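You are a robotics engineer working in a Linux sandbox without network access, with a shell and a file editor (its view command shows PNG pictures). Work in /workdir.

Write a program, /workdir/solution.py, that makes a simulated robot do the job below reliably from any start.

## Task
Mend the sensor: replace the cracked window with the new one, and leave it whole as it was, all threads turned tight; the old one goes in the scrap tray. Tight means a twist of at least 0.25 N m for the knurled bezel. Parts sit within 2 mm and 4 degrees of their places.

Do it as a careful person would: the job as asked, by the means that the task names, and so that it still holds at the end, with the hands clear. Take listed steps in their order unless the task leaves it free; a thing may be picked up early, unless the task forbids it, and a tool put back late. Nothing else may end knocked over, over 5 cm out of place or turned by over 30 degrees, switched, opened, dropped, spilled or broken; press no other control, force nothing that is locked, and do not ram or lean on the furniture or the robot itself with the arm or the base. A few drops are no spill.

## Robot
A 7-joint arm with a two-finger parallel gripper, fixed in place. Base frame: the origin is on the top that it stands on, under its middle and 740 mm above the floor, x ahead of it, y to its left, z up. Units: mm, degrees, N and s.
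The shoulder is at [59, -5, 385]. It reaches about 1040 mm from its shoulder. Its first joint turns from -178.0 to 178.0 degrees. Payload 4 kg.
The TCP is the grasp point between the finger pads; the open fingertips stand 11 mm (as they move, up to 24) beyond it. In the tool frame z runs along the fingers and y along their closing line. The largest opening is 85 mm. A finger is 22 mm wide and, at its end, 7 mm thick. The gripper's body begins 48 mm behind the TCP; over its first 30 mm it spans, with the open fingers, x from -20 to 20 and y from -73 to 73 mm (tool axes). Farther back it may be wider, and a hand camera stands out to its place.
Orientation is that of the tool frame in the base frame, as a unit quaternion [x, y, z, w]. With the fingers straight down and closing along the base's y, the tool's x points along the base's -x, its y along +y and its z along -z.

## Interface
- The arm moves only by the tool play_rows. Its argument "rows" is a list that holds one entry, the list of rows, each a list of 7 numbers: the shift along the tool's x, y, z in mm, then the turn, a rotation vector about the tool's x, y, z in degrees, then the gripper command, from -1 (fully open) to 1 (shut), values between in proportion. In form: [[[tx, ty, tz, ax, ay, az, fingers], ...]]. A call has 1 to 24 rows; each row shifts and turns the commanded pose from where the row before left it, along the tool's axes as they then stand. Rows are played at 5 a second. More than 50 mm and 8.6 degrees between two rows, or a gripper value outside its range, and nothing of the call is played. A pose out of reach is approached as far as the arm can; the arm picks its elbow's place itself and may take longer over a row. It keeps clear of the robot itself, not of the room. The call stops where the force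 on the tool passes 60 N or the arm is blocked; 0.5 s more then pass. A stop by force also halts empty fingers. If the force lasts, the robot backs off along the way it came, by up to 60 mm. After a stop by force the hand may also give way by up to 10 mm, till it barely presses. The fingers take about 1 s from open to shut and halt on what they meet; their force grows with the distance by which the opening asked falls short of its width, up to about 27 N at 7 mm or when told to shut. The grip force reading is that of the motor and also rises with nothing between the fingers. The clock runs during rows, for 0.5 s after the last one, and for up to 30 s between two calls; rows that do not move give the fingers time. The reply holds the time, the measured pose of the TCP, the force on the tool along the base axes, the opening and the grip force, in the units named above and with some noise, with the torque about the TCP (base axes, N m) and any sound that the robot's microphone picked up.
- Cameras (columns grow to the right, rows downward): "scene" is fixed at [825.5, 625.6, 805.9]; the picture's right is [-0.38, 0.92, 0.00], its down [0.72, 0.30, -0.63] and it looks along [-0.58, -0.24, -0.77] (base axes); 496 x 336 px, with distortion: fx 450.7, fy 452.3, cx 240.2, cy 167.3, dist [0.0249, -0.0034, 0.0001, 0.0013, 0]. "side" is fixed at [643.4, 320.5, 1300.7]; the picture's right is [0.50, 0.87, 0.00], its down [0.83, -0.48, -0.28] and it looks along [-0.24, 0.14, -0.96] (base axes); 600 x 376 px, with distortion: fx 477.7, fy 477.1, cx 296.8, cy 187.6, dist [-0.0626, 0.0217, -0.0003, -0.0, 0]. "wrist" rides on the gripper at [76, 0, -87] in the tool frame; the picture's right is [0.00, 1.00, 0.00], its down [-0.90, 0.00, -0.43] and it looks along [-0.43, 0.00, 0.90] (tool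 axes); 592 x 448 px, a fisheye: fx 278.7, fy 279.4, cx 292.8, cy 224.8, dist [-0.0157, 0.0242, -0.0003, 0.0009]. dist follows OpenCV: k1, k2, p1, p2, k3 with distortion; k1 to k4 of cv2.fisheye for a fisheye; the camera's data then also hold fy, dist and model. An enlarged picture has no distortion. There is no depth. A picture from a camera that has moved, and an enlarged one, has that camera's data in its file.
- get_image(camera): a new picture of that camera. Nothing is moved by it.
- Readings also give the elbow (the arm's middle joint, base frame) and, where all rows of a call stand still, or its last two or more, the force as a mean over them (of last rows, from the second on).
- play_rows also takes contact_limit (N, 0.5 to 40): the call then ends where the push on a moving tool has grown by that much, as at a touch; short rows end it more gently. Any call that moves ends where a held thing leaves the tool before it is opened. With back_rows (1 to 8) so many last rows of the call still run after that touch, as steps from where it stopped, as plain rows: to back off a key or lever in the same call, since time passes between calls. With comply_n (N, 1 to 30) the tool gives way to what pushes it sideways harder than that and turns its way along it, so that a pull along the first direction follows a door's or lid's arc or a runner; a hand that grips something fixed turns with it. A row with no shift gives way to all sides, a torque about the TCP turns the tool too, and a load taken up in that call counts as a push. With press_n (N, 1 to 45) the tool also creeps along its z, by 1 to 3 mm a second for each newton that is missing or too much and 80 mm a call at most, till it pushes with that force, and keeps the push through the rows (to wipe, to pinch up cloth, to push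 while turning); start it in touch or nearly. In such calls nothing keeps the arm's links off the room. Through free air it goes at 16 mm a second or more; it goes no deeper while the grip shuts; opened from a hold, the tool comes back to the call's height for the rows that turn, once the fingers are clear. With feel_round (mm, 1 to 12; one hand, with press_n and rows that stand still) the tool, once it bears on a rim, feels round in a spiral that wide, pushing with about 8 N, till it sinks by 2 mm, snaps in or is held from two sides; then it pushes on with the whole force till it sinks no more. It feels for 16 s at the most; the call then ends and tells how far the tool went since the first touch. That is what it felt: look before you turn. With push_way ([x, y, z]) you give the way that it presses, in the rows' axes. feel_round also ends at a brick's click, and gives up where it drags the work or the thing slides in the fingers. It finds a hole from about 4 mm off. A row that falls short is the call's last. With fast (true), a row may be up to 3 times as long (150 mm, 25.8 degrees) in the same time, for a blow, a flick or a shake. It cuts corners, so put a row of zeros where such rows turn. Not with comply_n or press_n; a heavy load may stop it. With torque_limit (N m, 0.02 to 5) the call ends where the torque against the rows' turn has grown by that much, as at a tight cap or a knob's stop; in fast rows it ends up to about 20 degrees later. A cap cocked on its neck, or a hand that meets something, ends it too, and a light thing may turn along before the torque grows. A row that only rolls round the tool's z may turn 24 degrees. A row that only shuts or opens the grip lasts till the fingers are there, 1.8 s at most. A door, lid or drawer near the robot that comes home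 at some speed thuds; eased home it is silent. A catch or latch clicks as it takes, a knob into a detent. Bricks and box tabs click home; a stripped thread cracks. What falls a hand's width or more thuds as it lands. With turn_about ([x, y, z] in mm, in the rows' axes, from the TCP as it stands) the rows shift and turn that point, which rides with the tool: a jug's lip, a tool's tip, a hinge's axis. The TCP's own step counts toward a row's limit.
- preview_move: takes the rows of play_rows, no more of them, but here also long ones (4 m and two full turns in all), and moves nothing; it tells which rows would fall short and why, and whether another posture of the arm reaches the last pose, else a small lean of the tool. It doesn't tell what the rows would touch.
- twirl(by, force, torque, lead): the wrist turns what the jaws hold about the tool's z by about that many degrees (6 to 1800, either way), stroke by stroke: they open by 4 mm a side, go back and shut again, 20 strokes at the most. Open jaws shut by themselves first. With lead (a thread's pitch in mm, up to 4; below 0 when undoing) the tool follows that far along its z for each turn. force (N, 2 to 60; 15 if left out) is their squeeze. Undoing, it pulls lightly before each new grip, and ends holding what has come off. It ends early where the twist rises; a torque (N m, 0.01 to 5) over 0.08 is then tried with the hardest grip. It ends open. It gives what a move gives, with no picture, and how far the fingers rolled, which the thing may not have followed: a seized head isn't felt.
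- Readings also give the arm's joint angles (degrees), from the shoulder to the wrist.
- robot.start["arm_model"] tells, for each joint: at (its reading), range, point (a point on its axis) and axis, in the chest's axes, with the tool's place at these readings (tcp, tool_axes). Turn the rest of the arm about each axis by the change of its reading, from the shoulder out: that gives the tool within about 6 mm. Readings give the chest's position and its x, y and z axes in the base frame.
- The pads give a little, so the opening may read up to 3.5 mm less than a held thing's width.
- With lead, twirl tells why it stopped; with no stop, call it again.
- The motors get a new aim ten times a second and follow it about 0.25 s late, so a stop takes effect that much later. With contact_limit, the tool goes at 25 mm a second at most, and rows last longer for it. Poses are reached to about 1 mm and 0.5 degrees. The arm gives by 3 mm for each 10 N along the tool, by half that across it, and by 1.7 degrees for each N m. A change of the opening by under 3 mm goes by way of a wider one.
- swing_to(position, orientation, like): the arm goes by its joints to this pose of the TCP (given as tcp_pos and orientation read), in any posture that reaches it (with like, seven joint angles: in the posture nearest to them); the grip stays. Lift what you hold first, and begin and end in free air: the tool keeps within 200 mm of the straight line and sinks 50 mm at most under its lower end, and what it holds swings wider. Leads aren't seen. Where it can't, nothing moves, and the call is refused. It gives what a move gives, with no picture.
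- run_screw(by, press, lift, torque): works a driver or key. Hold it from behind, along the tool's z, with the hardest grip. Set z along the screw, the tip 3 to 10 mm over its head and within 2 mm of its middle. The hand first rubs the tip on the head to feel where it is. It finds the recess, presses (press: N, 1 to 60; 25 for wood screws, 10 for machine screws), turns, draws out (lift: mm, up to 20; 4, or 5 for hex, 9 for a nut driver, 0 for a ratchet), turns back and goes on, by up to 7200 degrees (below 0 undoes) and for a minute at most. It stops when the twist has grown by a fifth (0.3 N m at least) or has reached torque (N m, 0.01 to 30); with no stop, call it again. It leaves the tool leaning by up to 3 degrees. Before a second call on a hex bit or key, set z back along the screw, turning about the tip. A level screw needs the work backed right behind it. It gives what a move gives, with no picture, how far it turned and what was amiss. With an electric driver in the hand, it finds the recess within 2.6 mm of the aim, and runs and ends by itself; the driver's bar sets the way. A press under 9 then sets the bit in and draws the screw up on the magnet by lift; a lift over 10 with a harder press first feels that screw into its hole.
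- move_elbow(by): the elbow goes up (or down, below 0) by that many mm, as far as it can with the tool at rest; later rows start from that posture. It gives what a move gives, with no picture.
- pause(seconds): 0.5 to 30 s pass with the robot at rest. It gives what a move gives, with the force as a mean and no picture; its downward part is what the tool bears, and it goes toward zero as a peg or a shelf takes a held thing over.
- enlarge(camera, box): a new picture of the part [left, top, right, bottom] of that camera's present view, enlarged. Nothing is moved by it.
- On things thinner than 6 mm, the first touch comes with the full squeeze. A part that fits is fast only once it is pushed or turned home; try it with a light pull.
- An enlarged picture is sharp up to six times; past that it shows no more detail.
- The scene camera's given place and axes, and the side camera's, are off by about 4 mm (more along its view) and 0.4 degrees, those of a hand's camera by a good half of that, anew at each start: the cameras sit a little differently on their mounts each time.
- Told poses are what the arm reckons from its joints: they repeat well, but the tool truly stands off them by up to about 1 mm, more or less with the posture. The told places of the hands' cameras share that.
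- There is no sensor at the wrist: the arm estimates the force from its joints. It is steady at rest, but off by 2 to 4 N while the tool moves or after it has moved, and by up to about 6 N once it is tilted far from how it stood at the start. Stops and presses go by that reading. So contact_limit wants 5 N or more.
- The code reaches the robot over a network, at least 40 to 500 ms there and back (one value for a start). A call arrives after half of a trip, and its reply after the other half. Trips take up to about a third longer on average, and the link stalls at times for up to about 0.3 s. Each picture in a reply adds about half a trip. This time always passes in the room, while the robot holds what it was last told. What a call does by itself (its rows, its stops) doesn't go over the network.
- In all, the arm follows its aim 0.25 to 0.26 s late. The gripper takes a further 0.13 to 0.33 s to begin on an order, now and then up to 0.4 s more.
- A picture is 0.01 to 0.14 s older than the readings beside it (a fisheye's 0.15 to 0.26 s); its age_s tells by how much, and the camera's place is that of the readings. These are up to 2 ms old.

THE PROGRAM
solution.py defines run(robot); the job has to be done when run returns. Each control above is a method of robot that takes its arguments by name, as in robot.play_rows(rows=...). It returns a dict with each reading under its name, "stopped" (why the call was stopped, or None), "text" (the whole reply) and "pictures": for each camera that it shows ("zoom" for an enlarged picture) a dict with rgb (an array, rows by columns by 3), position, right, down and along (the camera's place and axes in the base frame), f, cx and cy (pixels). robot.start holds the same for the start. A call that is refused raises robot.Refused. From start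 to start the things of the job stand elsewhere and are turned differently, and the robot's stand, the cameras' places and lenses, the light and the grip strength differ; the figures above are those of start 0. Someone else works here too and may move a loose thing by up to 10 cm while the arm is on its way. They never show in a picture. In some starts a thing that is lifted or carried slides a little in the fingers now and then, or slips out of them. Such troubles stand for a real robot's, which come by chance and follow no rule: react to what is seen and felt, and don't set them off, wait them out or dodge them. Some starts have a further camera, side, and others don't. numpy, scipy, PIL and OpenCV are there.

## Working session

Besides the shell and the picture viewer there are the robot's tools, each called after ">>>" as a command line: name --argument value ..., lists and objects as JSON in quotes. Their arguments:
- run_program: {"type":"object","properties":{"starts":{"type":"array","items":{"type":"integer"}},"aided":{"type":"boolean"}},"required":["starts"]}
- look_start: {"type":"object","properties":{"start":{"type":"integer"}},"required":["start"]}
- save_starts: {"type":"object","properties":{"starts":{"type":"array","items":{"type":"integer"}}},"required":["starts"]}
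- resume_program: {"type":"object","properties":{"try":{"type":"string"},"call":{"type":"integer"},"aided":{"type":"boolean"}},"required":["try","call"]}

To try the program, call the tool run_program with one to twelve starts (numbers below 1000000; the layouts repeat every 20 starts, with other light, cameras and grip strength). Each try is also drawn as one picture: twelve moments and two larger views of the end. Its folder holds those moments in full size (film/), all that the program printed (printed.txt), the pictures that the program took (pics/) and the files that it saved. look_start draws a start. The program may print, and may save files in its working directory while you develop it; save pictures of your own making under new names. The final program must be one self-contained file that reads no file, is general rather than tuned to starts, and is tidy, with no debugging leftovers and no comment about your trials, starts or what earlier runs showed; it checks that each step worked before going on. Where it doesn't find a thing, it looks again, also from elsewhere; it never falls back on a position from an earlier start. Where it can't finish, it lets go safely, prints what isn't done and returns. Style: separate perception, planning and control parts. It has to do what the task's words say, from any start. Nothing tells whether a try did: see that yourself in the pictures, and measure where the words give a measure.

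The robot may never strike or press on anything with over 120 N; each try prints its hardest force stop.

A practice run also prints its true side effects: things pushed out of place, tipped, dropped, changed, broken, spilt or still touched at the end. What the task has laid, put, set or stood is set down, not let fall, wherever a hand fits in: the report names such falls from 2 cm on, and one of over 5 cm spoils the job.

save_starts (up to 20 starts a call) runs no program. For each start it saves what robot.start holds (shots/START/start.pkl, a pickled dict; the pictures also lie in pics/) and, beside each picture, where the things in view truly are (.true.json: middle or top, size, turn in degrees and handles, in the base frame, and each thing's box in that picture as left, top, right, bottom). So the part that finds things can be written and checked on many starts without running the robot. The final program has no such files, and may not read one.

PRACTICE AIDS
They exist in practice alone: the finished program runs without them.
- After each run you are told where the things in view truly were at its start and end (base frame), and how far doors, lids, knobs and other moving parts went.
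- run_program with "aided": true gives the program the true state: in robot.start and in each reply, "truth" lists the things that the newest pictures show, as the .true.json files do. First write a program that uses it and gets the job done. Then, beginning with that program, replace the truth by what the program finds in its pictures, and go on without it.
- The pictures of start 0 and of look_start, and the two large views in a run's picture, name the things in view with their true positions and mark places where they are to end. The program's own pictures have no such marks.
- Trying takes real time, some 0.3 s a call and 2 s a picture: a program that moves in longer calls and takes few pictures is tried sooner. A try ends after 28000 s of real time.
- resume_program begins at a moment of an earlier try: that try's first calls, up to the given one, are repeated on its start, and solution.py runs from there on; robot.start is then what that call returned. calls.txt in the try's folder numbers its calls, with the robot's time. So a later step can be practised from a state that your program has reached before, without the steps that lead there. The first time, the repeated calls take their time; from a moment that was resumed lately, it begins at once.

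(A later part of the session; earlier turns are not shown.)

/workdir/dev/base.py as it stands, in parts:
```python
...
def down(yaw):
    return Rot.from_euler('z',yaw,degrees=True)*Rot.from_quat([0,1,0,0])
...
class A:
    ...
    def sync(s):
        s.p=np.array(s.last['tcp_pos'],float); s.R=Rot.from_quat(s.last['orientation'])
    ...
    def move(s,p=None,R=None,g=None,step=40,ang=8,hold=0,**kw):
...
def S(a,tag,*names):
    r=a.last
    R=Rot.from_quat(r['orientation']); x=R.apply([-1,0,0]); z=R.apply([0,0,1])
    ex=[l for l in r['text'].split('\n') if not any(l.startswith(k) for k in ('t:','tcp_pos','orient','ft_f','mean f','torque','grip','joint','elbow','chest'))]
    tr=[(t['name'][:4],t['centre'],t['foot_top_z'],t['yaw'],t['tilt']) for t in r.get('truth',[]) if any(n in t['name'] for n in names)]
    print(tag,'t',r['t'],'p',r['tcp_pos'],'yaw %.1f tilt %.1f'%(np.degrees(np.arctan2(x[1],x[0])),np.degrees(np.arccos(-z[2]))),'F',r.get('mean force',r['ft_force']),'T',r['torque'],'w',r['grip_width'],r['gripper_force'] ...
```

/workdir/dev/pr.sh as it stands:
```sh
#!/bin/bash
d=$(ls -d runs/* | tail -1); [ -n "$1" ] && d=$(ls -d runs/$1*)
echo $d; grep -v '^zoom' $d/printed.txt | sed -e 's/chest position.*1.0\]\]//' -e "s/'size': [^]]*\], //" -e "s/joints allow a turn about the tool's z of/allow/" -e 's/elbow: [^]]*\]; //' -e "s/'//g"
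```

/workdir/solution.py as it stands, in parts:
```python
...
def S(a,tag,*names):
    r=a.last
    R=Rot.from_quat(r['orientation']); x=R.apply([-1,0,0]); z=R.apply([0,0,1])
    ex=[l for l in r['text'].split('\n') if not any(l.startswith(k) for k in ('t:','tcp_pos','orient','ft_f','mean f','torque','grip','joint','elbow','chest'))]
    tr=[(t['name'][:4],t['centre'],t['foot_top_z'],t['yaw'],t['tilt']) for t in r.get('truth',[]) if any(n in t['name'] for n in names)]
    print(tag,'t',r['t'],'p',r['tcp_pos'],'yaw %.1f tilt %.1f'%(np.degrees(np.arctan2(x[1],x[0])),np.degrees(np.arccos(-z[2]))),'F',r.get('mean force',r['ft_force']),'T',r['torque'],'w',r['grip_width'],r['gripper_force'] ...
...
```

>>> resume_program --try "007_start2" --call 173 --aided true

```text
start 2: the program ran to its end; ended at 536 s after 57 calls; force stops 0; side effects: none; picture: runs/009_start2/film.png
truly, at the start (base frame, mm): new window middle [353.0, 199.0, 8.0], turned 13.0 degrees; seal ring middle [500.0, 140.0, 88.0], turned 0.0 degrees; knurled bezel middle [500.0, 140.0, 83.0], turned 0.0 degrees; cracked window middle [500.0, 140.0, 80.0], turned 0.0 degrees; scrap tray inside top [743.0, 155.0, 4.0], turned 4.0 degrees; scrap tray middle [743.0, 155.0, 14.0], turned 4.0 degrees; service leaflet middle [499.0, 378.0, 133.0], turned 12.0 degrees
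truly, at the end (base frame, mm): new window middle [500.0, 140.0, 80.0], turned 13.0 degrees; seal ring middle [501.0, 140.0, 88.0], turned 0.0 degrees; knurled bezel middle [500.0, 140.0, 83.0], turned -175.0 degrees; cracked window middle [743.0, 155.0, 12.0], turned -56.0 degrees; scrap tray inside top [743.0, 155.0, 4.0], turned 4.0 degrees; service leaflet middle [499.0, 378.0, 133.0], turned 12.0 degrees; scrap tray middle [743.0, 155.0, 14.0], turned 4.0 degrees
20 t 461.9 p [500.2, 139.7, 92.8] yaw -60.5 tilt 0.2 F [0.3, 0.8, 1.9] T [-0.16, 0.65, -0.01] w 53.1 21.9 j7 71.5 ['stopped in row 2: the torque grew by the amount asked; the commanded pose is now the measured one'] [('knur', [500.0, 140.0, 83.0], [69.0, 98.0], -163.0, 0)]
lim 0.25 t 468.4 p [499.8, 140.4, 93.2] yaw -63.9 tilt 0.1 F [-1.8, 0.4, 0.3] T [0.43, -0.62, 0.01] w 53.1 21.8 j7 68.7 ['stopped in row 4: the torque grew by the amount asked; the commanded pose is now the measured one'] [('knur', [500.0, 140.0, 83.0], [69.0, 98.0], -166.0, 0)]
lim 0.30 t 476.0 p [500.0, 139.9, 93.1] yaw -67.3 tilt 0.3 F [0.8, 0.1, 0.0] T [-0.01, 0.71, -0.23] w 53.1 20.4 j7 65.9 ['stopped in row 7: the torque grew by the amount asked; the commanded pose is now the measured one'] [('knur', [500.0, 140.0, 83.0], [69.0, 98.0], -169.0, 0)]
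lim 0.35 t 483.6 p [499.9, 140.2, 93.0] yaw -71.0 tilt 0.1 F [-4.1, 2.3, 0.0] T [-0.04, -0.75, -0.18] w 53.1 19.9 j7 63.3 ['stopped in row 9: the torque grew by the amount asked; the commanded pose is now the measured one'] [('knur', [500.0, 140.0, 83.0], [69.0, 98.0], -172.0, 0)]
lim 0.40 t 491.9 p [500.1, 139.2, 93.0] yaw -71.9 tilt 0.2 F [1.6, -1.0, -0.1] T [0.22, 0.65, 0.06] w 53.1 20.8 j7 62.6 ['stopped in row 10: the torque grew by the amount asked; the commanded pose is now the measured one'] [('knur', [500.0, 140.0, 83.0], [69.0, 98.0], -172.0, 0)]
lim 0.50 t 500.6 p [499.7, 140.0, 93.3] yaw -71.9 tilt 0.3 F [0.0, 1.5, -1.1] T [-0.19, 0.36, -0.07] w 53.1 20.6 j7 62.6 ['stopped in row 10: the torque grew by the amount asked; the commanded pose is now the measured one'] [('knur', [500.0, 140.0, 83.0], [69.0, 98.0], -172.0, 0)]
lim 0.60 t 509.0 p [500.2, 138.8, 92.7] yaw -74.6 tilt 0.1 F [-1.9, 0.8, 0.2] T [0.17, -0.5, -0.13] w 53.1 20.6 j7 60.7 ['stopped in row 12: the torque grew by the amount asked; the commanded pose is now the measured one'] [('knur', [500.0, 140.0, 83.0], [69.0, 98.0], -173.0, 0)]
lim 0.80 t 521.3 p [500.1, 141.0, 93.6] yaw -95.0 tilt 0.1 F [-0.9, 3.0, 0.8] T [0.08, 0.12, 0.22] w 53.1 20.1 j7 45.8 [] [('knur', [500.0, 140.0, 83.0], [69.0, 98.0], -175.0, 0)]
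lim 1.00 t 533.4 p [499.8, 140.7, 93.4] yaw -95.4 tilt 0.1 F [-2.1, 3.1, 0.9] T [0.29, -0.18, 0.26] w 53.1 20.8 j7 45.3 [] [('knur', [500.0, 140.0, 83.0], [69.0, 98.0], -175.0, 0)]
open t 535.4 p [499.8, 140.6, 93.4] yaw -95.5 tilt 0.1 F [-1.27, 1.36, 1.25] T [0.02, -0.11, 0.14] w 68.4 0.0 j7 45.3 [] [('knur', [500.0, 140.0, 83.0], [69.0, 98.0], -175.0, 0)]
```

```bash
cd /workdir; dev/pr.sh | head -7; cat dev/base.py > solution.py; cat >> solution.py <<'E'
def run(robot):
    a=A(robot); a.g=1
    p=[500,140,93]
    for lim in (0.15,0.25,0.3,0.35,0.4,0.5,0.6,0.8,1.0):
        a.move(g=-0.6,hold=1); a.move(p,down(-60));
        a.last=robot.twirl(by=60,force=30,torque=lim,lead=1.5); S(a,'lim %.2f'%lim,'knur'); a.sync()
E
```

```text
runs/009_start2
air 0.05 t 407.4 p [500.3, 140.6, 92.3] yaw -27.4 tilt 0.1 F [-0.9, 0.6, 1.5] T [0.08, 0.06, -0.01] w 67.9 0.1 j7 98.0 [stopped in row 3: the torque grew by the amount asked; the commanded pose is now the measured one] []
air 0.10 t 409.9 p [500.0, 140.0, 93.3] yaw -29.0 tilt 0.1 F [-2.1, 0.2, 0.5] T [0.24, -0.1, 0.15] w 67.9 0.0 j7 96.7 [stopped in row 4: the torque grew by the amount asked; the commanded pose is now the measured one] []
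air 0.15 t 417.8 p [500.3, 139.3, 93.4] yaw -139.9 tilt 0.1 F [-1.2, -0.3, -1.3] T [0.22, -0.02, -0.01] w 67.9 0.0 j7 16.0 [] []
air 0.20 t 429.2 p [500.4, 139.9, 93.3] yaw -139.8 tilt 0.1 F [-0.4, 0.3, -1.8] T [0.09, 0.04, 0.04] w 67.9 0.1 j7 15.1 [] []
air 0.25 t 438.6 p [500.0, 140.1, 93.0] yaw -139.8 tilt 0.1 F [0.2, 0.9, -0.5] T [0.06, 0.11, 0.08] w 67.9 0.1 j7 14.6 [] []
air 0.30 t 447.9 p [500.4, 139.6, 93.4] yaw -139.9 tilt 0.1 F [-0.9, 1.5, -0.5] T [-0.03, 0.02, 0.12] w 67.9 0.1 j7 15.1 [] []
```

>>> resume_program --try "007_start2" --call 173 --aided true

```text
start 2: the program ran to its end; ended at 532 s after 27 calls; force stops 0; side effects: none; picture: runs/010_start2/film.png
truly, at the start (base frame, mm): new window middle [353.0, 199.0, 8.0], turned 13.0 degrees; seal ring middle [500.0, 140.0, 88.0], turned 0.0 degrees; knurled bezel middle [500.0, 140.0, 83.0], turned 0.0 degrees; cracked window middle [500.0, 140.0, 80.0], turned 0.0 degrees; scrap tray inside top [743.0, 155.0, 4.0], turned 4.0 degrees; scrap tray middle [743.0, 155.0, 14.0], turned 4.0 degrees; service leaflet middle [499.0, 378.0, 133.0], turned 12.0 degrees
truly, at the end (base frame, mm): new window middle [500.0, 140.0, 80.0], turned 13.0 degrees; seal ring middle [501.0, 140.0, 88.0], turned 0.0 degrees; knurled bezel middle [500.0, 140.0, 83.0], turned -178.0 degrees; cracked window middle [743.0, 155.0, 12.0], turned -56.0 degrees; scrap tray inside top [743.0, 155.0, 4.0], turned 4.0 degrees; service leaflet middle [499.0, 378.0, 133.0], turned 12.0 degrees; scrap tray middle [743.0, 155.0, 14.0], turned 4.0 degrees
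lim 0.15 t 416.9 p [499.6, 140.7, 92.7] yaw -60.9 tilt 0.2 F [-0.22, 0.22, 3.05] T [0.17, 0.16, 0.14] w 66.4 0.0 j7 72.3 ['fingers rolled: 1.0', 'strokes: 2', 'stopped: the twist at the wrist rose to the torque asked for'] [('knur', [500.0, 140.0, 83.0], [69.0, 98.0], -163.0, 0)]
lim 0.25 t 431.9 p [500.1, 139.3, 92.7] yaw -64.8 tilt 0.1 F [-1.09, -1.01, 0.17] T [0.56, 0.06, -0.02] w 67.6 0.1 j7 69.6 ['fingers rolled: 1.0', 'strokes: 2', 'stopped: the twist at the wrist rose to the torque asked for'] [('knur', [500.0, 140.0, 83.0], [69.0, 98.0], -167.0, 0)]
lim 0.30 t 446.4 p [500.2, 139.3, 92.8] yaw -64.0 tilt 0.2 F [-0.97, 0.73, 0.05] T [-0.06, 0.01, 0.08] w 67.6 0.0 j7 70.0 ['fingers rolled: 1.0', 'strokes: 2', 'stopped: the twist at the wrist rose to the torque asked for'] [('knur', [500.0, 140.0, 83.0], [69.0, 98.0], -167.0, 0)]
lim 0.35 t 461.1 p [500.2, 140.1, 93.1] yaw -69.2 tilt 0.2 F [-0.7, -0.25, 0.44] T [0.29, -0.02, 0.13] w 67.6 0.0 j7 66.1 ['fingers rolled: 1.0', 'strokes: 2', 'stopped: the twist at the wrist rose to the torque asked for'] [('knur', [500.0, 140.0, 83.0], [69.0, 98.0], -172.0, 0)]
lim 0.40 t 476.7 p [500.3, 138.6, 93.0] yaw -72.2 tilt 0.3 F [-0.72, 0.6, -0.1] T [0.08, 0.2, -0.12] w 67.6 0.0 j7 63.5 ['fingers rolled: 1.0', 'strokes: 2', 'stopped: the twist at the wrist rose to the torque asked for'] [('knur', [500.0, 140.0, 83.0], [69.0, 98.0], -174.0, 0)]
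lim 0.50 t 495.9 p [501.1, 142.0, 94.4] yaw -123.5 tilt 0.2 F [-0.89, -0.87, -0.2] T [0.28, 0.0, 0.1] w 67.9 0.0 j7 26.8 ['fingers rolled: 43.0', 'strokes: 2', 'stopped: the twist at the wrist rose to the torque asked for'] [('knur', [500.0, 140.0, 83.0], [69.0, 98.0], -177.0, 0)]
lim 0.60 t 507.8 p [500.1, 140.5, 94.1] yaw -119.9 tilt 0.0 F [-2.02, 0.16, 0.23] T [0.22, 0.04, 0.01] w 67.9 0.1 j7 28.9 ['fingers rolled: 60.0', 'strokes: 1'] [('knur', [500.0, 140.0, 83.0], [69.0, 98.0], -177.0, 0)]
lim 0.80 t 520.4 p [498.5, 137.3, 94.4] yaw -120.2 tilt 0.1 F [-0.9, -0.54, -0.03] T [0.31, 0.05, 0.04] w 67.9 0.2 j7 28.7 ['fingers rolled: 60.0', 'strokes: 1'] [('knur', [500.0, 140.0, 83.0], [69.0, 98.0], -177.0, 0)]
lim 1.00 t 532.0 p [499.9, 139.5, 94.3] yaw -119.7 tilt 0.3 F [-1.18, 1.58, -1.27] T [0.05, -0.14, 0.11] w 67.9 0.0 j7 29.0 ['fingers rolled: 60.0', 'strokes: 1'] [('knur', [500.0, 140.0, 83.0], [69.0, 98.0], -178.0, 0)]
```

```bash
cd /workdir; cat dev/base.py > solution.py; cat >> solution.py <<'E'
def run(robot):
    a=A(robot)
    a.move([500,140,180],down(-60),g=-0.6)
    def regrip(z,y=-60):
        a.move(g=-0.6,hold=1); a.move([500,140,z],down(y),step=20); a.move(g=1,hold=2)
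    def stroke(z,y,ang,**k):
        a.move([500,140,z],down(y),ang=ang,**k)
    regrip(95); S(a,'gripped','knur')
    for i in range(5):
        stroke(95,-60-2*(i+1),2,hold=2); S(a,'tight %d'%i,'knur')
    stroke(95,-120,2.5); S(a,'slip','knur')
    for z,ang in ((91,2.5),(95,2.5),(99,2.5),(103,2.5),(108,2.5),(95,8),(103,8),(95,20),(103,20)):
        regrip(95,-100); stroke(95,-70,3); S(a,'  undone','knur')
        regrip(z); stroke(z,-120,ang); S(a,'z %d ang %g'%(z,ang),'knur')
    a.move(g=-0.6,hold=3); S(a,'open','knur')
E
```

```text
(no output)
```

>>> run_program --starts '[2]' --aided true

```text
start 2: the program ran to its end; ended at 185 s after 88 calls; force stops 0; side effects: none; picture: runs/011_start2/film.png
truly, at the start (base frame, mm): new window middle [353.0, 199.0, 8.0], turned 13.0 degrees; seal ring middle [500.0, 140.0, 88.0], turned 0.0 degrees; knurled bezel middle [500.0, 140.0, 83.0], turned 0.0 degrees; cracked window middle [500.0, 140.0, 80.0], turned 0.0 degrees; scrap tray inside top [743.0, 155.0, 4.0], turned 4.0 degrees; scrap tray middle [743.0, 155.0, 14.0], turned 4.0 degrees; service leaflet middle [499.0, 378.0, 133.0], turned 12.0 degrees
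truly, at the end (base frame, mm): new window middle [353.0, 199.0, 8.0], turned 13.0 degrees; seal ring middle [500.0, 140.0, 88.0], turned 0.0 degrees; knurled bezel middle [500.0, 140.0, 83.0], turned -13.0 degrees; cracked window middle [500.0, 140.0, 80.0], turned 0.0 degrees; scrap tray inside top [743.0, 155.0, 4.0], turned 4.0 degrees; service leaflet middle [499.0, 378.0, 133.0], turned 12.0 degrees; scrap tray middle [743.0, 155.0, 14.0], turned 4.0 degrees
5 t 99.8 p [500.1, 140.1, 103.2] yaw -119.1 tilt 0.2 F [1.3, -0.2, 0.7] T [0.17, 0.41, 0.5] w 53.9 22.2 j7 24.8 [] [('knur', [500.0, 140.0, 83.0], [69.0, 98.0], -10.0, 0)]
solution.py:52: RuntimeWarning: invalid value encountered in arccos
  print(tag,'t',r['t'],'p',r['tcp_pos'],'yaw %.1f tilt %.1f'%(np.degrees(np.arctan2(x[1],x[0])),np.degrees(np.arccos(-z[2]))),'F',r.get('mean force',r['ft_force']),'T',r['torque'],'w',r['grip_width'],r['gripper_force'],'j7',r['joint angles'][6],ex,tr)
  undone t 108.1 p [500.2, 138.9, 95.6] yaw -70.5 tilt nan F [-1.3, -0.5, 1.8] T [-0.01, 0.18, -0.21] w 53.6 21.6 j7 60.1 [] [('knur', [500.0, 140.0, 83.0], [69.0, 98.0], -10.0, 0)]
z 108 ang 2.5 t 119.5 p [500.1, 139.9, 107.9] yaw -118.9 tilt 0.1 F [-0.8, 1.1, 1.3] T [0.21, 0.07, 0.64] w 53.9 21.4 j7 25.1 [] [('knur', [500.0, 140.0, 83.0], [69.0, 98.0], -10.0, 0)]
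  undone t 127.9 p [499.7, 140.5, 95.3] yaw -70.0 tilt 0.1 F [-0.5, 1.2, 1.7] T [0.16, 0.59, -0.14] w 53.6 21.4 j7 60.3 [] [('knur', [500.0, 140.0, 83.0], [69.0, 98.0], -10.0, 0)]
z 95 ang 8 t 135.2 p [499.8, 139.7, 94.8] yaw -118.9 tilt 0.3 F [0.0, 0.4, 0.8] T [0.18, 0.24, 0.42] w 53.6 22.0 j7 23.7 [] [('knur', [500.0, 140.0, 83.0], [69.0, 98.0], -11.0, 0)]
  undone t 143.1 p [500.2, 138.9, 95.8] yaw -70.3 tilt 0.1 F [0.5, -2.0, 1.0] T [0.17, 0.06, -0.2] w 53.6 21.2 j7 59.4 [] [('knur', [500.0, 140.0, 83.0], [69.0, 98.0], -10.0, 0)]
z 103 ang 8 t 150.4 p [499.7, 139.7, 102.9] yaw -119.1 tilt 0.1 F [-0.2, 0.1, -0.4] T [0.3, -0.01, 0.45] w 53.6 21.6 j7 23.7 [] [('knur', [500.0, 140.0, 83.0], [69.0, 98.0], -11.0, 0)]
  undone t 158.4 p [499.7, 140.3, 95.5] yaw -70.0 tilt 0.2 F [-0.7, 2.5, 1.2] T [0.33, 0.22, -0.26] w 53.6 21.5 j7 59.7 [] [('knur', [500.0, 140.0, 83.0], [69.0, 98.0], -11.0, 0)]
z 95 ang 20 t 165.6 p [499.8, 139.8, 94.6] yaw -119.1 tilt 0.2 F [-1.0, 1.5, -0.2] T [-0.09, -0.01, 0.27] w 53.6 21.6 j7 26.1 [] [('knur', [500.0, 140.0, 83.0], [69.0, 98.0], -12.0, 0)]
  undone t 174.8 p [500.3, 139.4, 95.7] yaw -70.2 tilt 0.2 F [-0.3, -0.4, -0.2] T [0.19, 0.03, -0.06] w 53.6 21.1 j7 61.8 [] [('knur', [500.0, 140.0, 83.0], [69.0, 98.0], -12.0, 0)]
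z 103 ang 20 t 182.5 p [499.6, 139.3, 102.4] yaw -119.1 tilt 0.3 F [-2.4, -2.0, 0.3] T [0.01, -0.05, 0.36] w 53.6 21.0 j7 26.3 [] [('knur', [500.0, 140.0, 83.0], [69.0, 98.0], -13.0, 0)]
open t 185.3 p [500.9, 139.7, 102.7] yaw -119.7 tilt 0.1 F [-0.38, -0.14, -0.87] T [0.21, 0.11, 0.1] w 67.9 0.0 j7 26.0 [] [('knur', [500.0, 140.0, 83.0], [69.0, 98.0], -13.0, 0)]
```

```bash
cd /workdir; dev/pr.sh | head -16
```

```text
runs/011_start2
gripped t 7.3 p [500.3, 139.6, 94.7] yaw -59.8 tilt 0.3 F [0.32, 0.26, 0.62] T [0.32, -0.3, 0.25] w 53.6 21.6 j7 68.7 [] [(knur, [500.0, 140.0, 83.0], [69.0, 98.0], 0.0, 0)]
tight 0 t 9.6 p [500.2, 139.6, 94.7] yaw -62.0 tilt 0.1 F [-0.57, 0.98, 0.19] T [0.05, 0.31, 0.38] w 53.6 21.4 j7 67.0 [] [(knur, [500.0, 140.0, 83.0], [69.0, 98.0], -2.0, 0)]
tight 1 t 11.2 p [500.2, 139.6, 94.9] yaw -63.6 tilt 0.1 F [-0.56, -0.26, 0.96] T [0.6, -0.51, 0.23] w 53.6 21.4 j7 65.7 [] [(knur, [500.0, 140.0, 83.0], [69.0, 98.0], -3.0, 0)]
tight 2 t 12.7 p [500.2, 139.6, 95.1] yaw -65.5 tilt 0.1 F [-0.65, -1.4, 1.74] T [0.45, -0.54, 0.3] w 53.6 21.8 j7 64.2 [] [(knur, [500.0, 140.0, 83.0], [69.0, 98.0], -5.0, 0)]
tight 3 t 14.3 p [500.2, 139.5, 95.2] yaw -67.3 tilt 0.1 F [-0.44, -1.27, 1.3] T [0.46, -0.02, 0.65] w 53.6 22.1 j7 62.9 [] [(knur, [500.0, 140.0, 83.0], [69.0, 98.0], -6.0, 0)]
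tight 4 t 15.7 p [500.1, 139.6, 95.4] yaw -69.2 tilt 0.2 F [0.3, 0.83, 0.47] T [0.11, 0.28, 0.7] w 53.6 22.3 j7 61.3 [] [(knur, [500.0, 140.0, 83.0], [69.0, 98.0], -8.0, 0)]
slip t 20.6 p [499.7, 139.7, 96.1] yaw -119.3 tilt 0.1 F [-2.5, 0.4, 0.9] T [0.12, -0.14, 0.47] w 53.9 21.6 j7 24.5 [] [(knur, [500.0, 140.0, 83.0], [69.0, 98.0], -8.0, 0)]
  undone t 29.7 p [499.8, 140.2, 95.2] yaw -70.4 tilt 0.3 F [-2.4, 0.0, 1.1] T [0.48, -0.36, -0.14] w 53.6 22.1 j7 60.8 [] [(knur, [500.0, 140.0, 83.0], [69.0, 98.0], -8.0, 0)]
z 91 ang 2.5 t 41.0 p [500.1, 140.2, 91.6] yaw -119.2 tilt 0.1 F [-1.0, -0.1, 0.8] T [0.25, 0.14, 0.35] w 53.9 21.6 j7 24.8 [] [(knur, [500.0, 140.0, 83.0], [69.0, 98.0], -10.0, 0)]
  undone t 49.4 p [499.6, 141.1, 95.8] yaw -70.5 tilt 0.3 F [-1.5, 3.4, 0.8] T [0.09, 0.11, -0.38] w 53.6 21.2 j7 60.5 [] [(knur, [500.0, 140.0, 83.0], [69.0, 98.0], -9.0, 0)]
z 95 ang 2.5 t 61.2 p [499.6, 139.5, 95.1] yaw -119.3 tilt 0.3 F [0.4, 0.5, 0.6] T [0.18, 0.1, 0.41] w 53.9 21.1 j7 25.1 [] [(knur, [500.0, 140.0, 83.0], [69.0, 98.0], -10.0, 0)]
  undone t 69.3 p [500.2, 139.3, 95.5] yaw -70.6 tilt 0.2 F [-0.1, -0.9, 0.4] T [0.2, 0.42, -0.25] w 53.6 21.8 j7 59.8 [] [(knur, [500.0, 140.0, 83.0], [69.0, 98.0], -10.0, 0)]
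z 99 ang 2.5 t 80.3 p [500.0, 140.3, 99.5] yaw -119.3 tilt 0.1 F [-1.0, -0.9, 0.7] T [0.36, 0.04, 0.11] w 53.9 21.9 j7 24.2 [] [(knur, [500.0, 140.0, 83.0], [69.0, 98.0], -10.0, 0)]
  undone t 88.4 p [500.5, 138.6, 95.3] yaw -70.5 tilt 0.1 F [0.8, -1.8, 0.2] T [0.08, 0.28, -0.13] w 53.6 21.2 j7 60.1 [] [(knur, [500.0, 140.0, 83.0], [69.0, 98.0], -10.0, 0)]
z 103 ang 2.5 t 99.8 p [500.1, 140.1, 103.2] yaw -119.1 tilt 0.2 F [1.3, -0.2, 0.7] T [0.17, 0.41, 0.5] w 53.9 22.2 j7 24.8 [] [(knur, [500.0, 140.0, 83.0], [69.0, 98.0], -10.0, 0)]
```

>>> save_starts --starts '[20,21,22,23,24,25,26,27,28,29,30,31,32,33,34,35,36,37,38,39]'

```text
shots/20: start.pkl, pics/000_scene.true.json, pics/000_wrist.true.json, pics/000_side.true.json
shots/21: start.pkl, pics/000_scene.true.json, pics/000_wrist.true.json, pics/000_side.true.json
shots/22: start.pkl, pics/000_scene.true.json, pics/000_wrist.true.json, pics/000_side.true.json
shots/23: start.pkl, pics/000_scene.true.json, pics/000_wrist.true.json, pics/000_side.true.json
shots/24: start.pkl, pics/000_scene.true.json, pics/000_wrist.true.json, pics/000_side.true.json
shots/25: start.pkl, pics/000_scene.true.json, pics/000_wrist.true.json, pics/000_side.true.json
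shots/26: start.pkl, pics/000_scene.true.json, pics/000_wrist.true.json, pics/000_side.true.json
shots/27: start.pkl, pics/000_scene.true.json, pics/000_wrist.true.json, pics/000_side.true.json
shots/28: start.pkl, pics/000_scene.true.json, pics/000_wrist.true.json, pics/000_side.true.json
shots/29: start.pkl, pics/000_scene.true.json, pics/000_wrist.true.json, pics/000_side.true.json
shots/30: start.pkl, pics/000_scene.true.json, pics/000_wrist.true.json, pics/000_side.true.json
shots/31: start.pkl, pics/000_scene.true.json, pics/000_wrist.true.json, pics/000_side.true.json
shots/32: start.pkl, pics/000_scene.true.json, pics/000_wrist.true.json, pics/000_side.true.json
shots/33: start.pkl, pics/000_scene.true.json, pics/000_wrist.true.json, pics/000_side.true.json
shots/34: start.pkl, pics/000_scene.true.json, pics/000_wrist.true.json, pics/000_side.true.json
shots/35: start.pkl, pics/000_scene.true.json, pics/000_wrist.true.json, pics/000_side.true.json
shots/36: start.pkl, pics/000_scene.true.json, pics/000_wrist.true.json, pics/000_side.true.json
shots/37: start.pkl, pics/000_scene.true.json, pics/000_wrist.true.json, pics/000_side.true.json
shots/38: start.pkl, pics/000_scene.true.json, pics/000_wrist.true.json, pics/000_side.true.json
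shots/39: start.pkl, pics/000_scene.true.json, pics/000_wrist.true.json, pics/000_side.true.json
```

```bash
cd /workdir; cat > dev/summ2.py <<'E'
import json,pickle,glob,sys
import numpy as np
from scipy.spatial.transform import Rotation as Rot
np.set_printoptions(precision=2,suppress=True)
for s in list(range(0,4))+list(range(20,40)):
    d=pickle.load(open(f'shots/{s}/start.pkl','rb'))
    th={}
    for f in glob.glob(f'shots/{s}/pics/*.true.json'):
        for t in json.load(open(f))['things']: th[t['name']]=t.get('centre',t.get('top'))[:2]
    R=Rot.from_quat(d['orientation']); w=d['pictures']['wrist']
    print(s,len(d['pictures']),R.inv().apply(w['position']-d['tcp_pos']),R.inv().apply(w['along']),w['f'],d['pictures']['scene']['f'],th.get('knurled bezel'),th.get('new window'),th.get('scrap tray inside'),d['arm_model']['point'][0],d['chest position'][2])
E
python3 dev/summ2.py
```

```text
0 3 [ 75.1   0.9 -87.3] [-0.43  0.    0.9 ] 278.7 450.7 [254.0, 453.0] [274.0, 655.0] [413.0, 495.0] [60.0, 0.0, -128.3] 384.9
1 3 [ 75.2   -0.63 -87.3 ] [-0.43 -0.    0.9 ] 278.7 411.9 [550.0, 190.0] [446.0, 279.0] [763.0, 105.0] [60.0, 0.0, -128.3] 384.9
2 3 [ 76.62  -0.2  -87.65] [-0.43 -0.    0.9 ] 278.7 450.7 [500.0, 140.0] [353.0, 199.0] [743.0, 155.0] [60.0, 0.0, -128.3] 384.7
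3 3 [ 76.4   -0.65 -87.6 ] [-0.43  0.    0.9 ] 278.7 392.8 [190.0, 550.0] [172.0, 760.0] [92.0, 347.0] [60.0, 0.0, -128.3] 384.9
20 3 [ 75.43   1.5  -87.25] [-0.43  0.    0.9 ] 278.7 450.7 [254.0, 453.0] [274.0, 655.0] [413.0, 495.0] [60.0, 0.0, -128.3] 384.8
21 3 [ 76.7   0.  -87.4] [-0.43 -0.    0.9 ] 278.7 396.1 [550.0, 190.0] [446.0, 279.0] [763.0, 105.0] [60.0, 0.0, -128.3] 384.9
22 3 [ 75.9  -0.9 -87.2] [-0.43 -0.    0.9 ] 278.7 450.7 [500.0, 140.0] [353.0, 199.0] [743.0, 155.0] [60.0, 0.0, -128.3] 384.8
23 3 [ 74.8   -0.57 -87.8 ] [-0.43  0.    0.9 ] 278.7 450.7 [190.0, 550.0] [172.0, 760.0] [92.0, 347.0] [60.0, 0.0, -128.3] 384.8
24 3 [ 76.1    1.05 -87.4 ] [-0.43  0.    0.9 ] 278.7 372.3 [550.0, 190.0] [377.0, 324.0] [771.0, 234.0] [60.0, 0.0, -128.3] 384.8
25 3 [ 76.4    0.72 -87.2 ] [-0.43 -0.    0.9 ] 278.7 450.7 [190.0, 550.0] [127.0, 829.0] [121.0, 303.0] [60.0, 0.0, -128.3] 384.8
26 3 [ 76.2  -0.8 -87.3] [-0.43 -0.    0.9 ] 278.7 364.5 [500.0, 190.0] [322.0, 237.0] [760.0, 109.0] [60.0, 0.0, -128.3] 384.9
27 3 [ 75.3   0.6 -87.2] [-0.43  0.    0.9 ] 278.7 429.0 [450.0, 190.0] [260.0, 246.0] [712.0, 175.0] [60.0, 0.0, -128.3] 384.9
28 3 [ 75.     0.68 -87.3 ] [-0.43  0.    0.9 ] 278.7 314.0 [450.0, 190.0] [194.0, 304.0] [713.0, 128.0] [60.0, 0.0, -128.3] 384.6
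29 3 [ 75.2  -0.1 -87.5] [-0.43  0.    0.9 ] 278.7 450.7 [550.0, 90.0] [454.0, 196.0] [751.0, 87.0] [60.0, 0.0, -128.3] 384.9
30 3 [ 75.7    0.85 -87.3 ] [-0.43 -0.    0.9 ] 278.7 366.8 [550.0, 90.0] [538.0, 171.0] [833.0, 52.0] [60.0, 0.0, -128.3] 384.7
31 3 [ 76.73  -0.53 -87.25] [-0.43 -0.    0.9 ] 278.7 450.7 [550.0, 140.0] [400.0, 181.0] [788.0, 65.0] [60.0, 0.0, -128.3] 384.6
32 3 [ 75.2  -0.3 -87.3] [-0.43 -0.    0.9 ] 278.7 450.7 [550.0, 190.0] [578.0, 265.0] [719.0, 180.0] [60.0, 0.0, -128.3] 384.6
33 3 [ 74.9   -0.42 -87.3 ] [-0.43 -0.    0.9 ] 278.7 401.3 [500.0, 90.0] [543.0, -53.0] [784.0, 115.0] [60.0, 0.0, -128.3] 384.7
34 3 [ 75.9    1.17 -87.4 ] [-0.43  0.    0.9 ] 278.7 375.5 [450.0, 190.0] [270.0, 238.0] [713.0, 106.0] [60.0, 0.0, -128.3] 385.0
35 3 [ 76.1  -0.4 -87.1] [-0.43 -0.    0.9 ] 278.7 414.3 [550.0, 190.0] [450.0, 244.0] [747.0, 195.0] [60.0, 0.0, -128.3] 384.7
36 3 [ 74.6   0.1 -87.2] [-0.43 -0.    0.9 ] 278.7 450.7 [550.0, 190.0] [355.0, 274.0] [804.0, 136.0] [60.0, 0.0, -128.3] 384.8
37 3 [ 76.8  -0.1 -87.7] [-0.43  0.    0.9 ] 278.7 319.8 [190.0, 550.0] [107.0, 795.0] [179.0, 254.0] [60.0, 0.0, -128.3] 384.7
38 3 [ 75.5   0.9 -87.2] [-0.43 -0.    0.9 ] 278.7 367.6 [500.0, 90.0] [379.0, 21.0] [786.0, 120.0] [60.0, 0.0, -128.3] 384.9
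39 3 [ 74.83   0.1  -87.55] [-0.43 -0.    0.9 ] 278.7 420.8 [500.0, 90.0] [435.0, 201.0] [680.0, 8.0] [60.0, 0.0, -128.3] 384.7
```

```bash
cd /workdir; cat > dev/aided.py <<'E'
import numpy as np, cv2, pickle
from scipy.spatial.transform import Rotation as Rot
UP=np.array([0,0,1.])
SHOULDER=np.array([60.,0,385]); HAND=309.5; STRETCH=712.
def project(pic,P):
    P=np.atleast_2d(np.array(P,float))-pic['position']
    c=np.stack([P@pic['right'],P@pic['down'],P@pic['along']],1)
    K=np.array([[pic['f'],0,pic['cx']],[0,pic.get('fy',pic['f']),pic['cy']],[0,0,1.]])
    if pic.get('model')=='fisheye':
        return cv2.fisheye.projectPoints(c[None],np.zeros(3),np.zeros(3),K,np.array(pic['dist'],float))[0][0]
    return cv2.projectPoints(c,np.zeros(3),np.zeros(3),K,np.array(pic.get('dist',[0]*5),float))[0][:,0]
def tip(w): return 24-(56.9-np.sqrt(57.15**2-(w/2-4.9)**2))*13/13.9
def azim(p): return np.degrees(np.arctan2(p[1]-SHOULDER[1],p[0]-SHOULDER[0]))
def orient(p,roll,lean=0):
    az=azim(p)
    return Rot.from_euler('ZYZ',[az,-lean,roll],degrees=True)*Rot.from_quat([0,1,0,0])
def lean_for(p):
    for l in range(0,60):
        if np.linalg.norm(np.array(p)-orient(p,0,l).apply([0,0,HAND])-SHOULDER)<STRETCH: return l
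    return 60
class Lost(Exception): pass
class Hand:
    def __init__(s,robot):
        s.r=robot; s.last=robot.start; s.g=-1; s.truth={}; s.shots=[]; s.note(s.last); s.sync()
        s.wpic=robot.start['pictures']['wrist']; s.wpose=(s.pos,s.rot)
    def note(s,r):
        for t in r.get('truth',[]): s.truth[t['name']]=t
    @property
    def pos(s): return np.array(s.last['tcp_pos'],float)
    @property
    def rot(s): return Rot.from_quat(s.last['orientation'])
    def sync(s): s.p=s.pos; s.R=s.rot
    def log(s,tag,*names):
        r=s.last
        ex=[l[:60] for l in r['text'].split('\n') if not any(l.startswith(k) for k in ('t:','tcp_pos','orient','ft_f','mean f','torque','grip','joint','elbow','chest'))]
        tr=[(n[:4],t['centre'],t['yaw'],t['tilt']) for n,t in s.truth.items() if n in names]
        print(tag,'t',r['t'],r['tcp_pos'],'F',r.get('mean force',r['ft_force']),'w',r['grip_width'],r['gripper_force'],'j',[int(j) for j in r['joint angles']],ex,tr)
    def play(s,poses,hold=0,**kw):
        rows=[];p,R=s.p,s.R
        for q,Q in poses:
            rows.append([*map(float,R.inv().apply(q-p)),*map(float,(R.inv()*Q).as_rotvec(degrees=True)),float(s.g)]); p,R=q,Q
        rows+=[[0,0,0,0,0,0,float(s.g)]]*hold
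        for i in range(0,len(rows),24):
            s.last=s.r.play_rows(rows=[rows[i:i+24]],**kw); s.note(s.last)
            if 'sound' in s.last['text'] or 'out of reach' in s.last['text'] or 'heard' in s.last['text']: s.log('!!!')
            if s.last['stopped']:
                if "row's line" in s.last['text']:
                    d=(p-s.p)/np.linalg.norm(p-s.p); s.p=s.p+d*((s.pos-s.p)@d)
                else: s.sync()
                if 'left the tool' in s.last['text']:
                    print('LOST',s.last['stopped'],s.last.keys()); raise Lost()
                return s.last['stopped']
        s.p,s.R=p,R
    def move(s,p=None,R=None,step=30,ang=8,**kw):
        p=s.p if p is None else np.array(p,float); R=s.R if R is None else R
        rv=(s.R.inv()*R).as_rotvec(degrees=True)
        n=int(max(1,np.ceil(np.linalg.norm(p-s.p)/step),np.ceil(np.linalg.norm(rv)/ang)))
        return s.play([(s.p+(p-s.p)*k/n,s.R*Rot.from_rotvec(rv*k/n,degrees=True)) for k in range(1,n+1)],**kw)
    def roll(s,deg,dz=0,ang=12,**kw):
        n=int(np.ceil(abs(deg)/ang))
        return s.play([(s.p+UP*dz*k/n,s.R*Rot.from_euler('z',-deg*k/n,degrees=True)) for k in range(1,n+1)],**kw)
    def grip(s,w):
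        s.g=float(np.clip(1-2*w/85.3,-1,1)); s.play([],hold=2)
    def exact(s,p,R,n=3):
        errs=[]
        for i in range(n):
            e=np.array(p)-s.pos; errs.append(np.round(e,1).tolist())
            if np.linalg.norm(e[:2])<0.3: break
            s.move(s.p+e*[1,1,0],R)
        print('   exact',errs,np.round(np.array(p)-s.pos,1))
    def pic(s,tag,cam='wrist'):
        r=s.r.get_image(camera=cam); s.note(r)
        s.shots.append((tag,r['pictures'][cam],s.last['tcp_pos'],s.last['orientation'],dict(s.truth)))
    def zoom(s,tag,P,rad):
        q=s.wpose[0]+s.wpose[1].apply(s.rot.inv().apply(np.array(P)-s.pos))
        u,v=project(s.wpic,q)[0]; half=279*rad/np.linalg.norm(q-s.wpic['position'])
        r=s.r.enlarge(camera='wrist',box=[max(0,int(u-half)),max(0,int(v-half)),min(592,int(u+half)),min(448,int(v+half))]); s.note(r)
        s.shots.append((tag,r['pictures']['zoom'],s.last['tcp_pos'],s.last['orientation'],dict(s.truth)))
PART={'knurled bezel':(54,29,4),'seal ring':(42,12,1.5),'cracked window':(34,16,7.5),'new window':(34,16,7.5)}
def run(robot):
    h=Hand(robot)
    try: job(h)
    finally: pickle.dump(h.shots,open('shots.pkl','wb'))
def job(h):
    S=np.array(h.truth['knurled bezel']['centre'][:2])
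    at=lambda xy,z: np.array([xy[0],xy[1],z],float)
    def go(p,roll=-20,**kw):
        l=lean_for(p)
        return h.move(p,orient(p,roll,l),**kw)
    def reach(n): d,H,t=PART[n]; return tip(d)+t
    def take(n,roll=-20):
        d,H,t=PART[n]
        for k in range(3):
            c=np.array(h.truth[n]['centre']); foot=h.truth[n]['foot_top_z'][0]
            if h.truth[n]['tilt']>10: h.log('TILTED',n); h.zoom('tilted',c,60); raise SystemExit
            if np.linalg.norm(h.p[:2]-c[:2])>10:
                h.move(at(h.p,max(h.p[2],135))); go(at(c,135),roll)
            h.grip(d+18)
            g=at(c,foot+reach(n)); R=orient(g,roll,lean_for(g))
            h.move(g+UP*35,R); h.pic('pre '+n); h.zoom('pre '+n,at(c,foot+H),45)
            if np.linalg.norm(np.array(h.truth[n]['centre'])-c)>2: h.log('MOVED',n); continue
            h.move(g,step=8); h.grip(0); h.log('gripped',n); return
    def put(n,xy,foot,roll=-20,exact=False):
        d,H,t=PART[n]
        hi=104+reach(n)
        h.move(h.p+UP*12,step=4); h.move(at(h.p,hi),step=15); h.log('lifted',n)
        g=at(xy,foot+reach(n)); R=orient(g,roll,lean_for(g))
        h.move(at(xy,hi),R,step=20); h.log('carried',n)
        h.zoom('held '+n,h.p+h.R.apply([0,0,reach(n)-H]),42)
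        h.move(g+UP*(26 if 'bezel' in n and exact else 11),step=15)
        if exact: h.exact(h.p,R)
        h.move(h.p-UP*34,step=1.5,contact_limit=6); h.log('touch %.1f'%(h.pos[2]-g[2]),n)
        h.grip(d+16); h.move(h.p+UP*35,step=12); h.zoom('post '+n,at(xy,foot+H),45); h.log('left',n)
    def shift(n,xy,foot,roll=-20,exact=False,held=False):
        for k in range(3):
            try:
                if not held: take(n)
                put(n,xy,foot,roll,exact); return
            except Lost:
                held=False
                h.log('lost',n); h.last=h.r.pause(seconds=2); h.note(h.last); h.grip(85); h.move(at(h.p,180)); h.pic('lost'); h.pic('lost','scene'); h.log('after loss',n)
    h.move(at(h.p,max(h.p[2],340))); go(at(S,340),-90); h.pic('survey')
    for roll,z,off in ((-90,200,0),(-190,150,40),(-90,135,60),(10,150,40),(-90,135,0)):
        R=orient(S,roll); h.move(at(S,z)-R.apply([off,0,0]),R); h.zoom('cal',at(S,94),42)
    B='knurled bezel'
    h.grip(70); go(at(S,135),-210); h.move(at(S,69+reach(B)),step=10)
    for k in range(5):
        if k: h.grip(68); h.roll(-240,ang=22)
        h.grip(0); h.roll(240,1.0); h.log('undo',B)
    things=[np.array(t.get('centre',t.get('top'))[:2]) for t in h.truth.values()]
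    sy=np.radians(h.truth['seal ring']['yaw']); u=np.array([np.cos(sy),np.sin(sy)]); v=np.array([u[1],-u[0]])
    spots=[S+v*b+u*a for b in (125,150) for a in (0,-100,100,-200,50,-50)]
    free=[]
    for q in spots:
        if np.linalg.norm(q-h.truth['new window']['centre'][:2])>85 and np.linalg.norm(q-h.truth['scrap tray inside']['top'][:2])>135 and all(np.linalg.norm(q-f)>90 for f in free): free.append(q)
    shift(B,free[0],0,held=True)
    shift('seal ring',free[1],0)
    h.pic('mid','scene')
    shift('cracked window',h.truth['scrap tray inside']['top'][:2],4)
    go(at(h.p,135)); go(at(S,135)); h.zoom('empty',at(S,78),45)
    if lean_for(at(h.truth['new window']['centre'],30))>0: print('far window'); return
    shift('new window',S,72,exact=True)
    shift('seal ring',S,82,exact=True)
    for k in range(3):
        try:
            take(B); h.move(at(h.p,104+reach(B)),step=15); h.move(at(S,104+reach(B)),orient(S,30),step=20); h.exact(h.p,h.R)
            h.zoom('held '+B,h.p+h.R.apply([0,0,reach(B)-29]),42); h.log('carried',B)
            h.move(h.p-UP*36,step=1.5,contact_limit=6); h.log('touch',B); break
        except Lost:
            h.log('lost',B); h.last=h.r.pause(seconds=2); h.grip(85); h.move(at(h.p,180)); h.pic('lost'); h.pic('lost','scene'); h.log('after loss',B)
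    for k in range(6):
        if k: h.grip(68); h.roll(240,ang=22); h.grip(0)
        st=h.roll(-240,-1.0,torque_limit=0.3); h.log('do',B)
        if st: break
    for lim in (0.35,0.45,0.6,0.8):
        h.grip(68); go(at(S,h.p[2]),-90); h.grip(0); h.roll(-48,ang=2,torque_limit=lim); h.log('lim %g'%lim,B)
    h.grip(80); h.move(h.p+UP*45); h.zoom('end',at(S,94),42); h.log('end',*PART)
E
cp dev/aided.py solution.py
```

```text
(no output)
```

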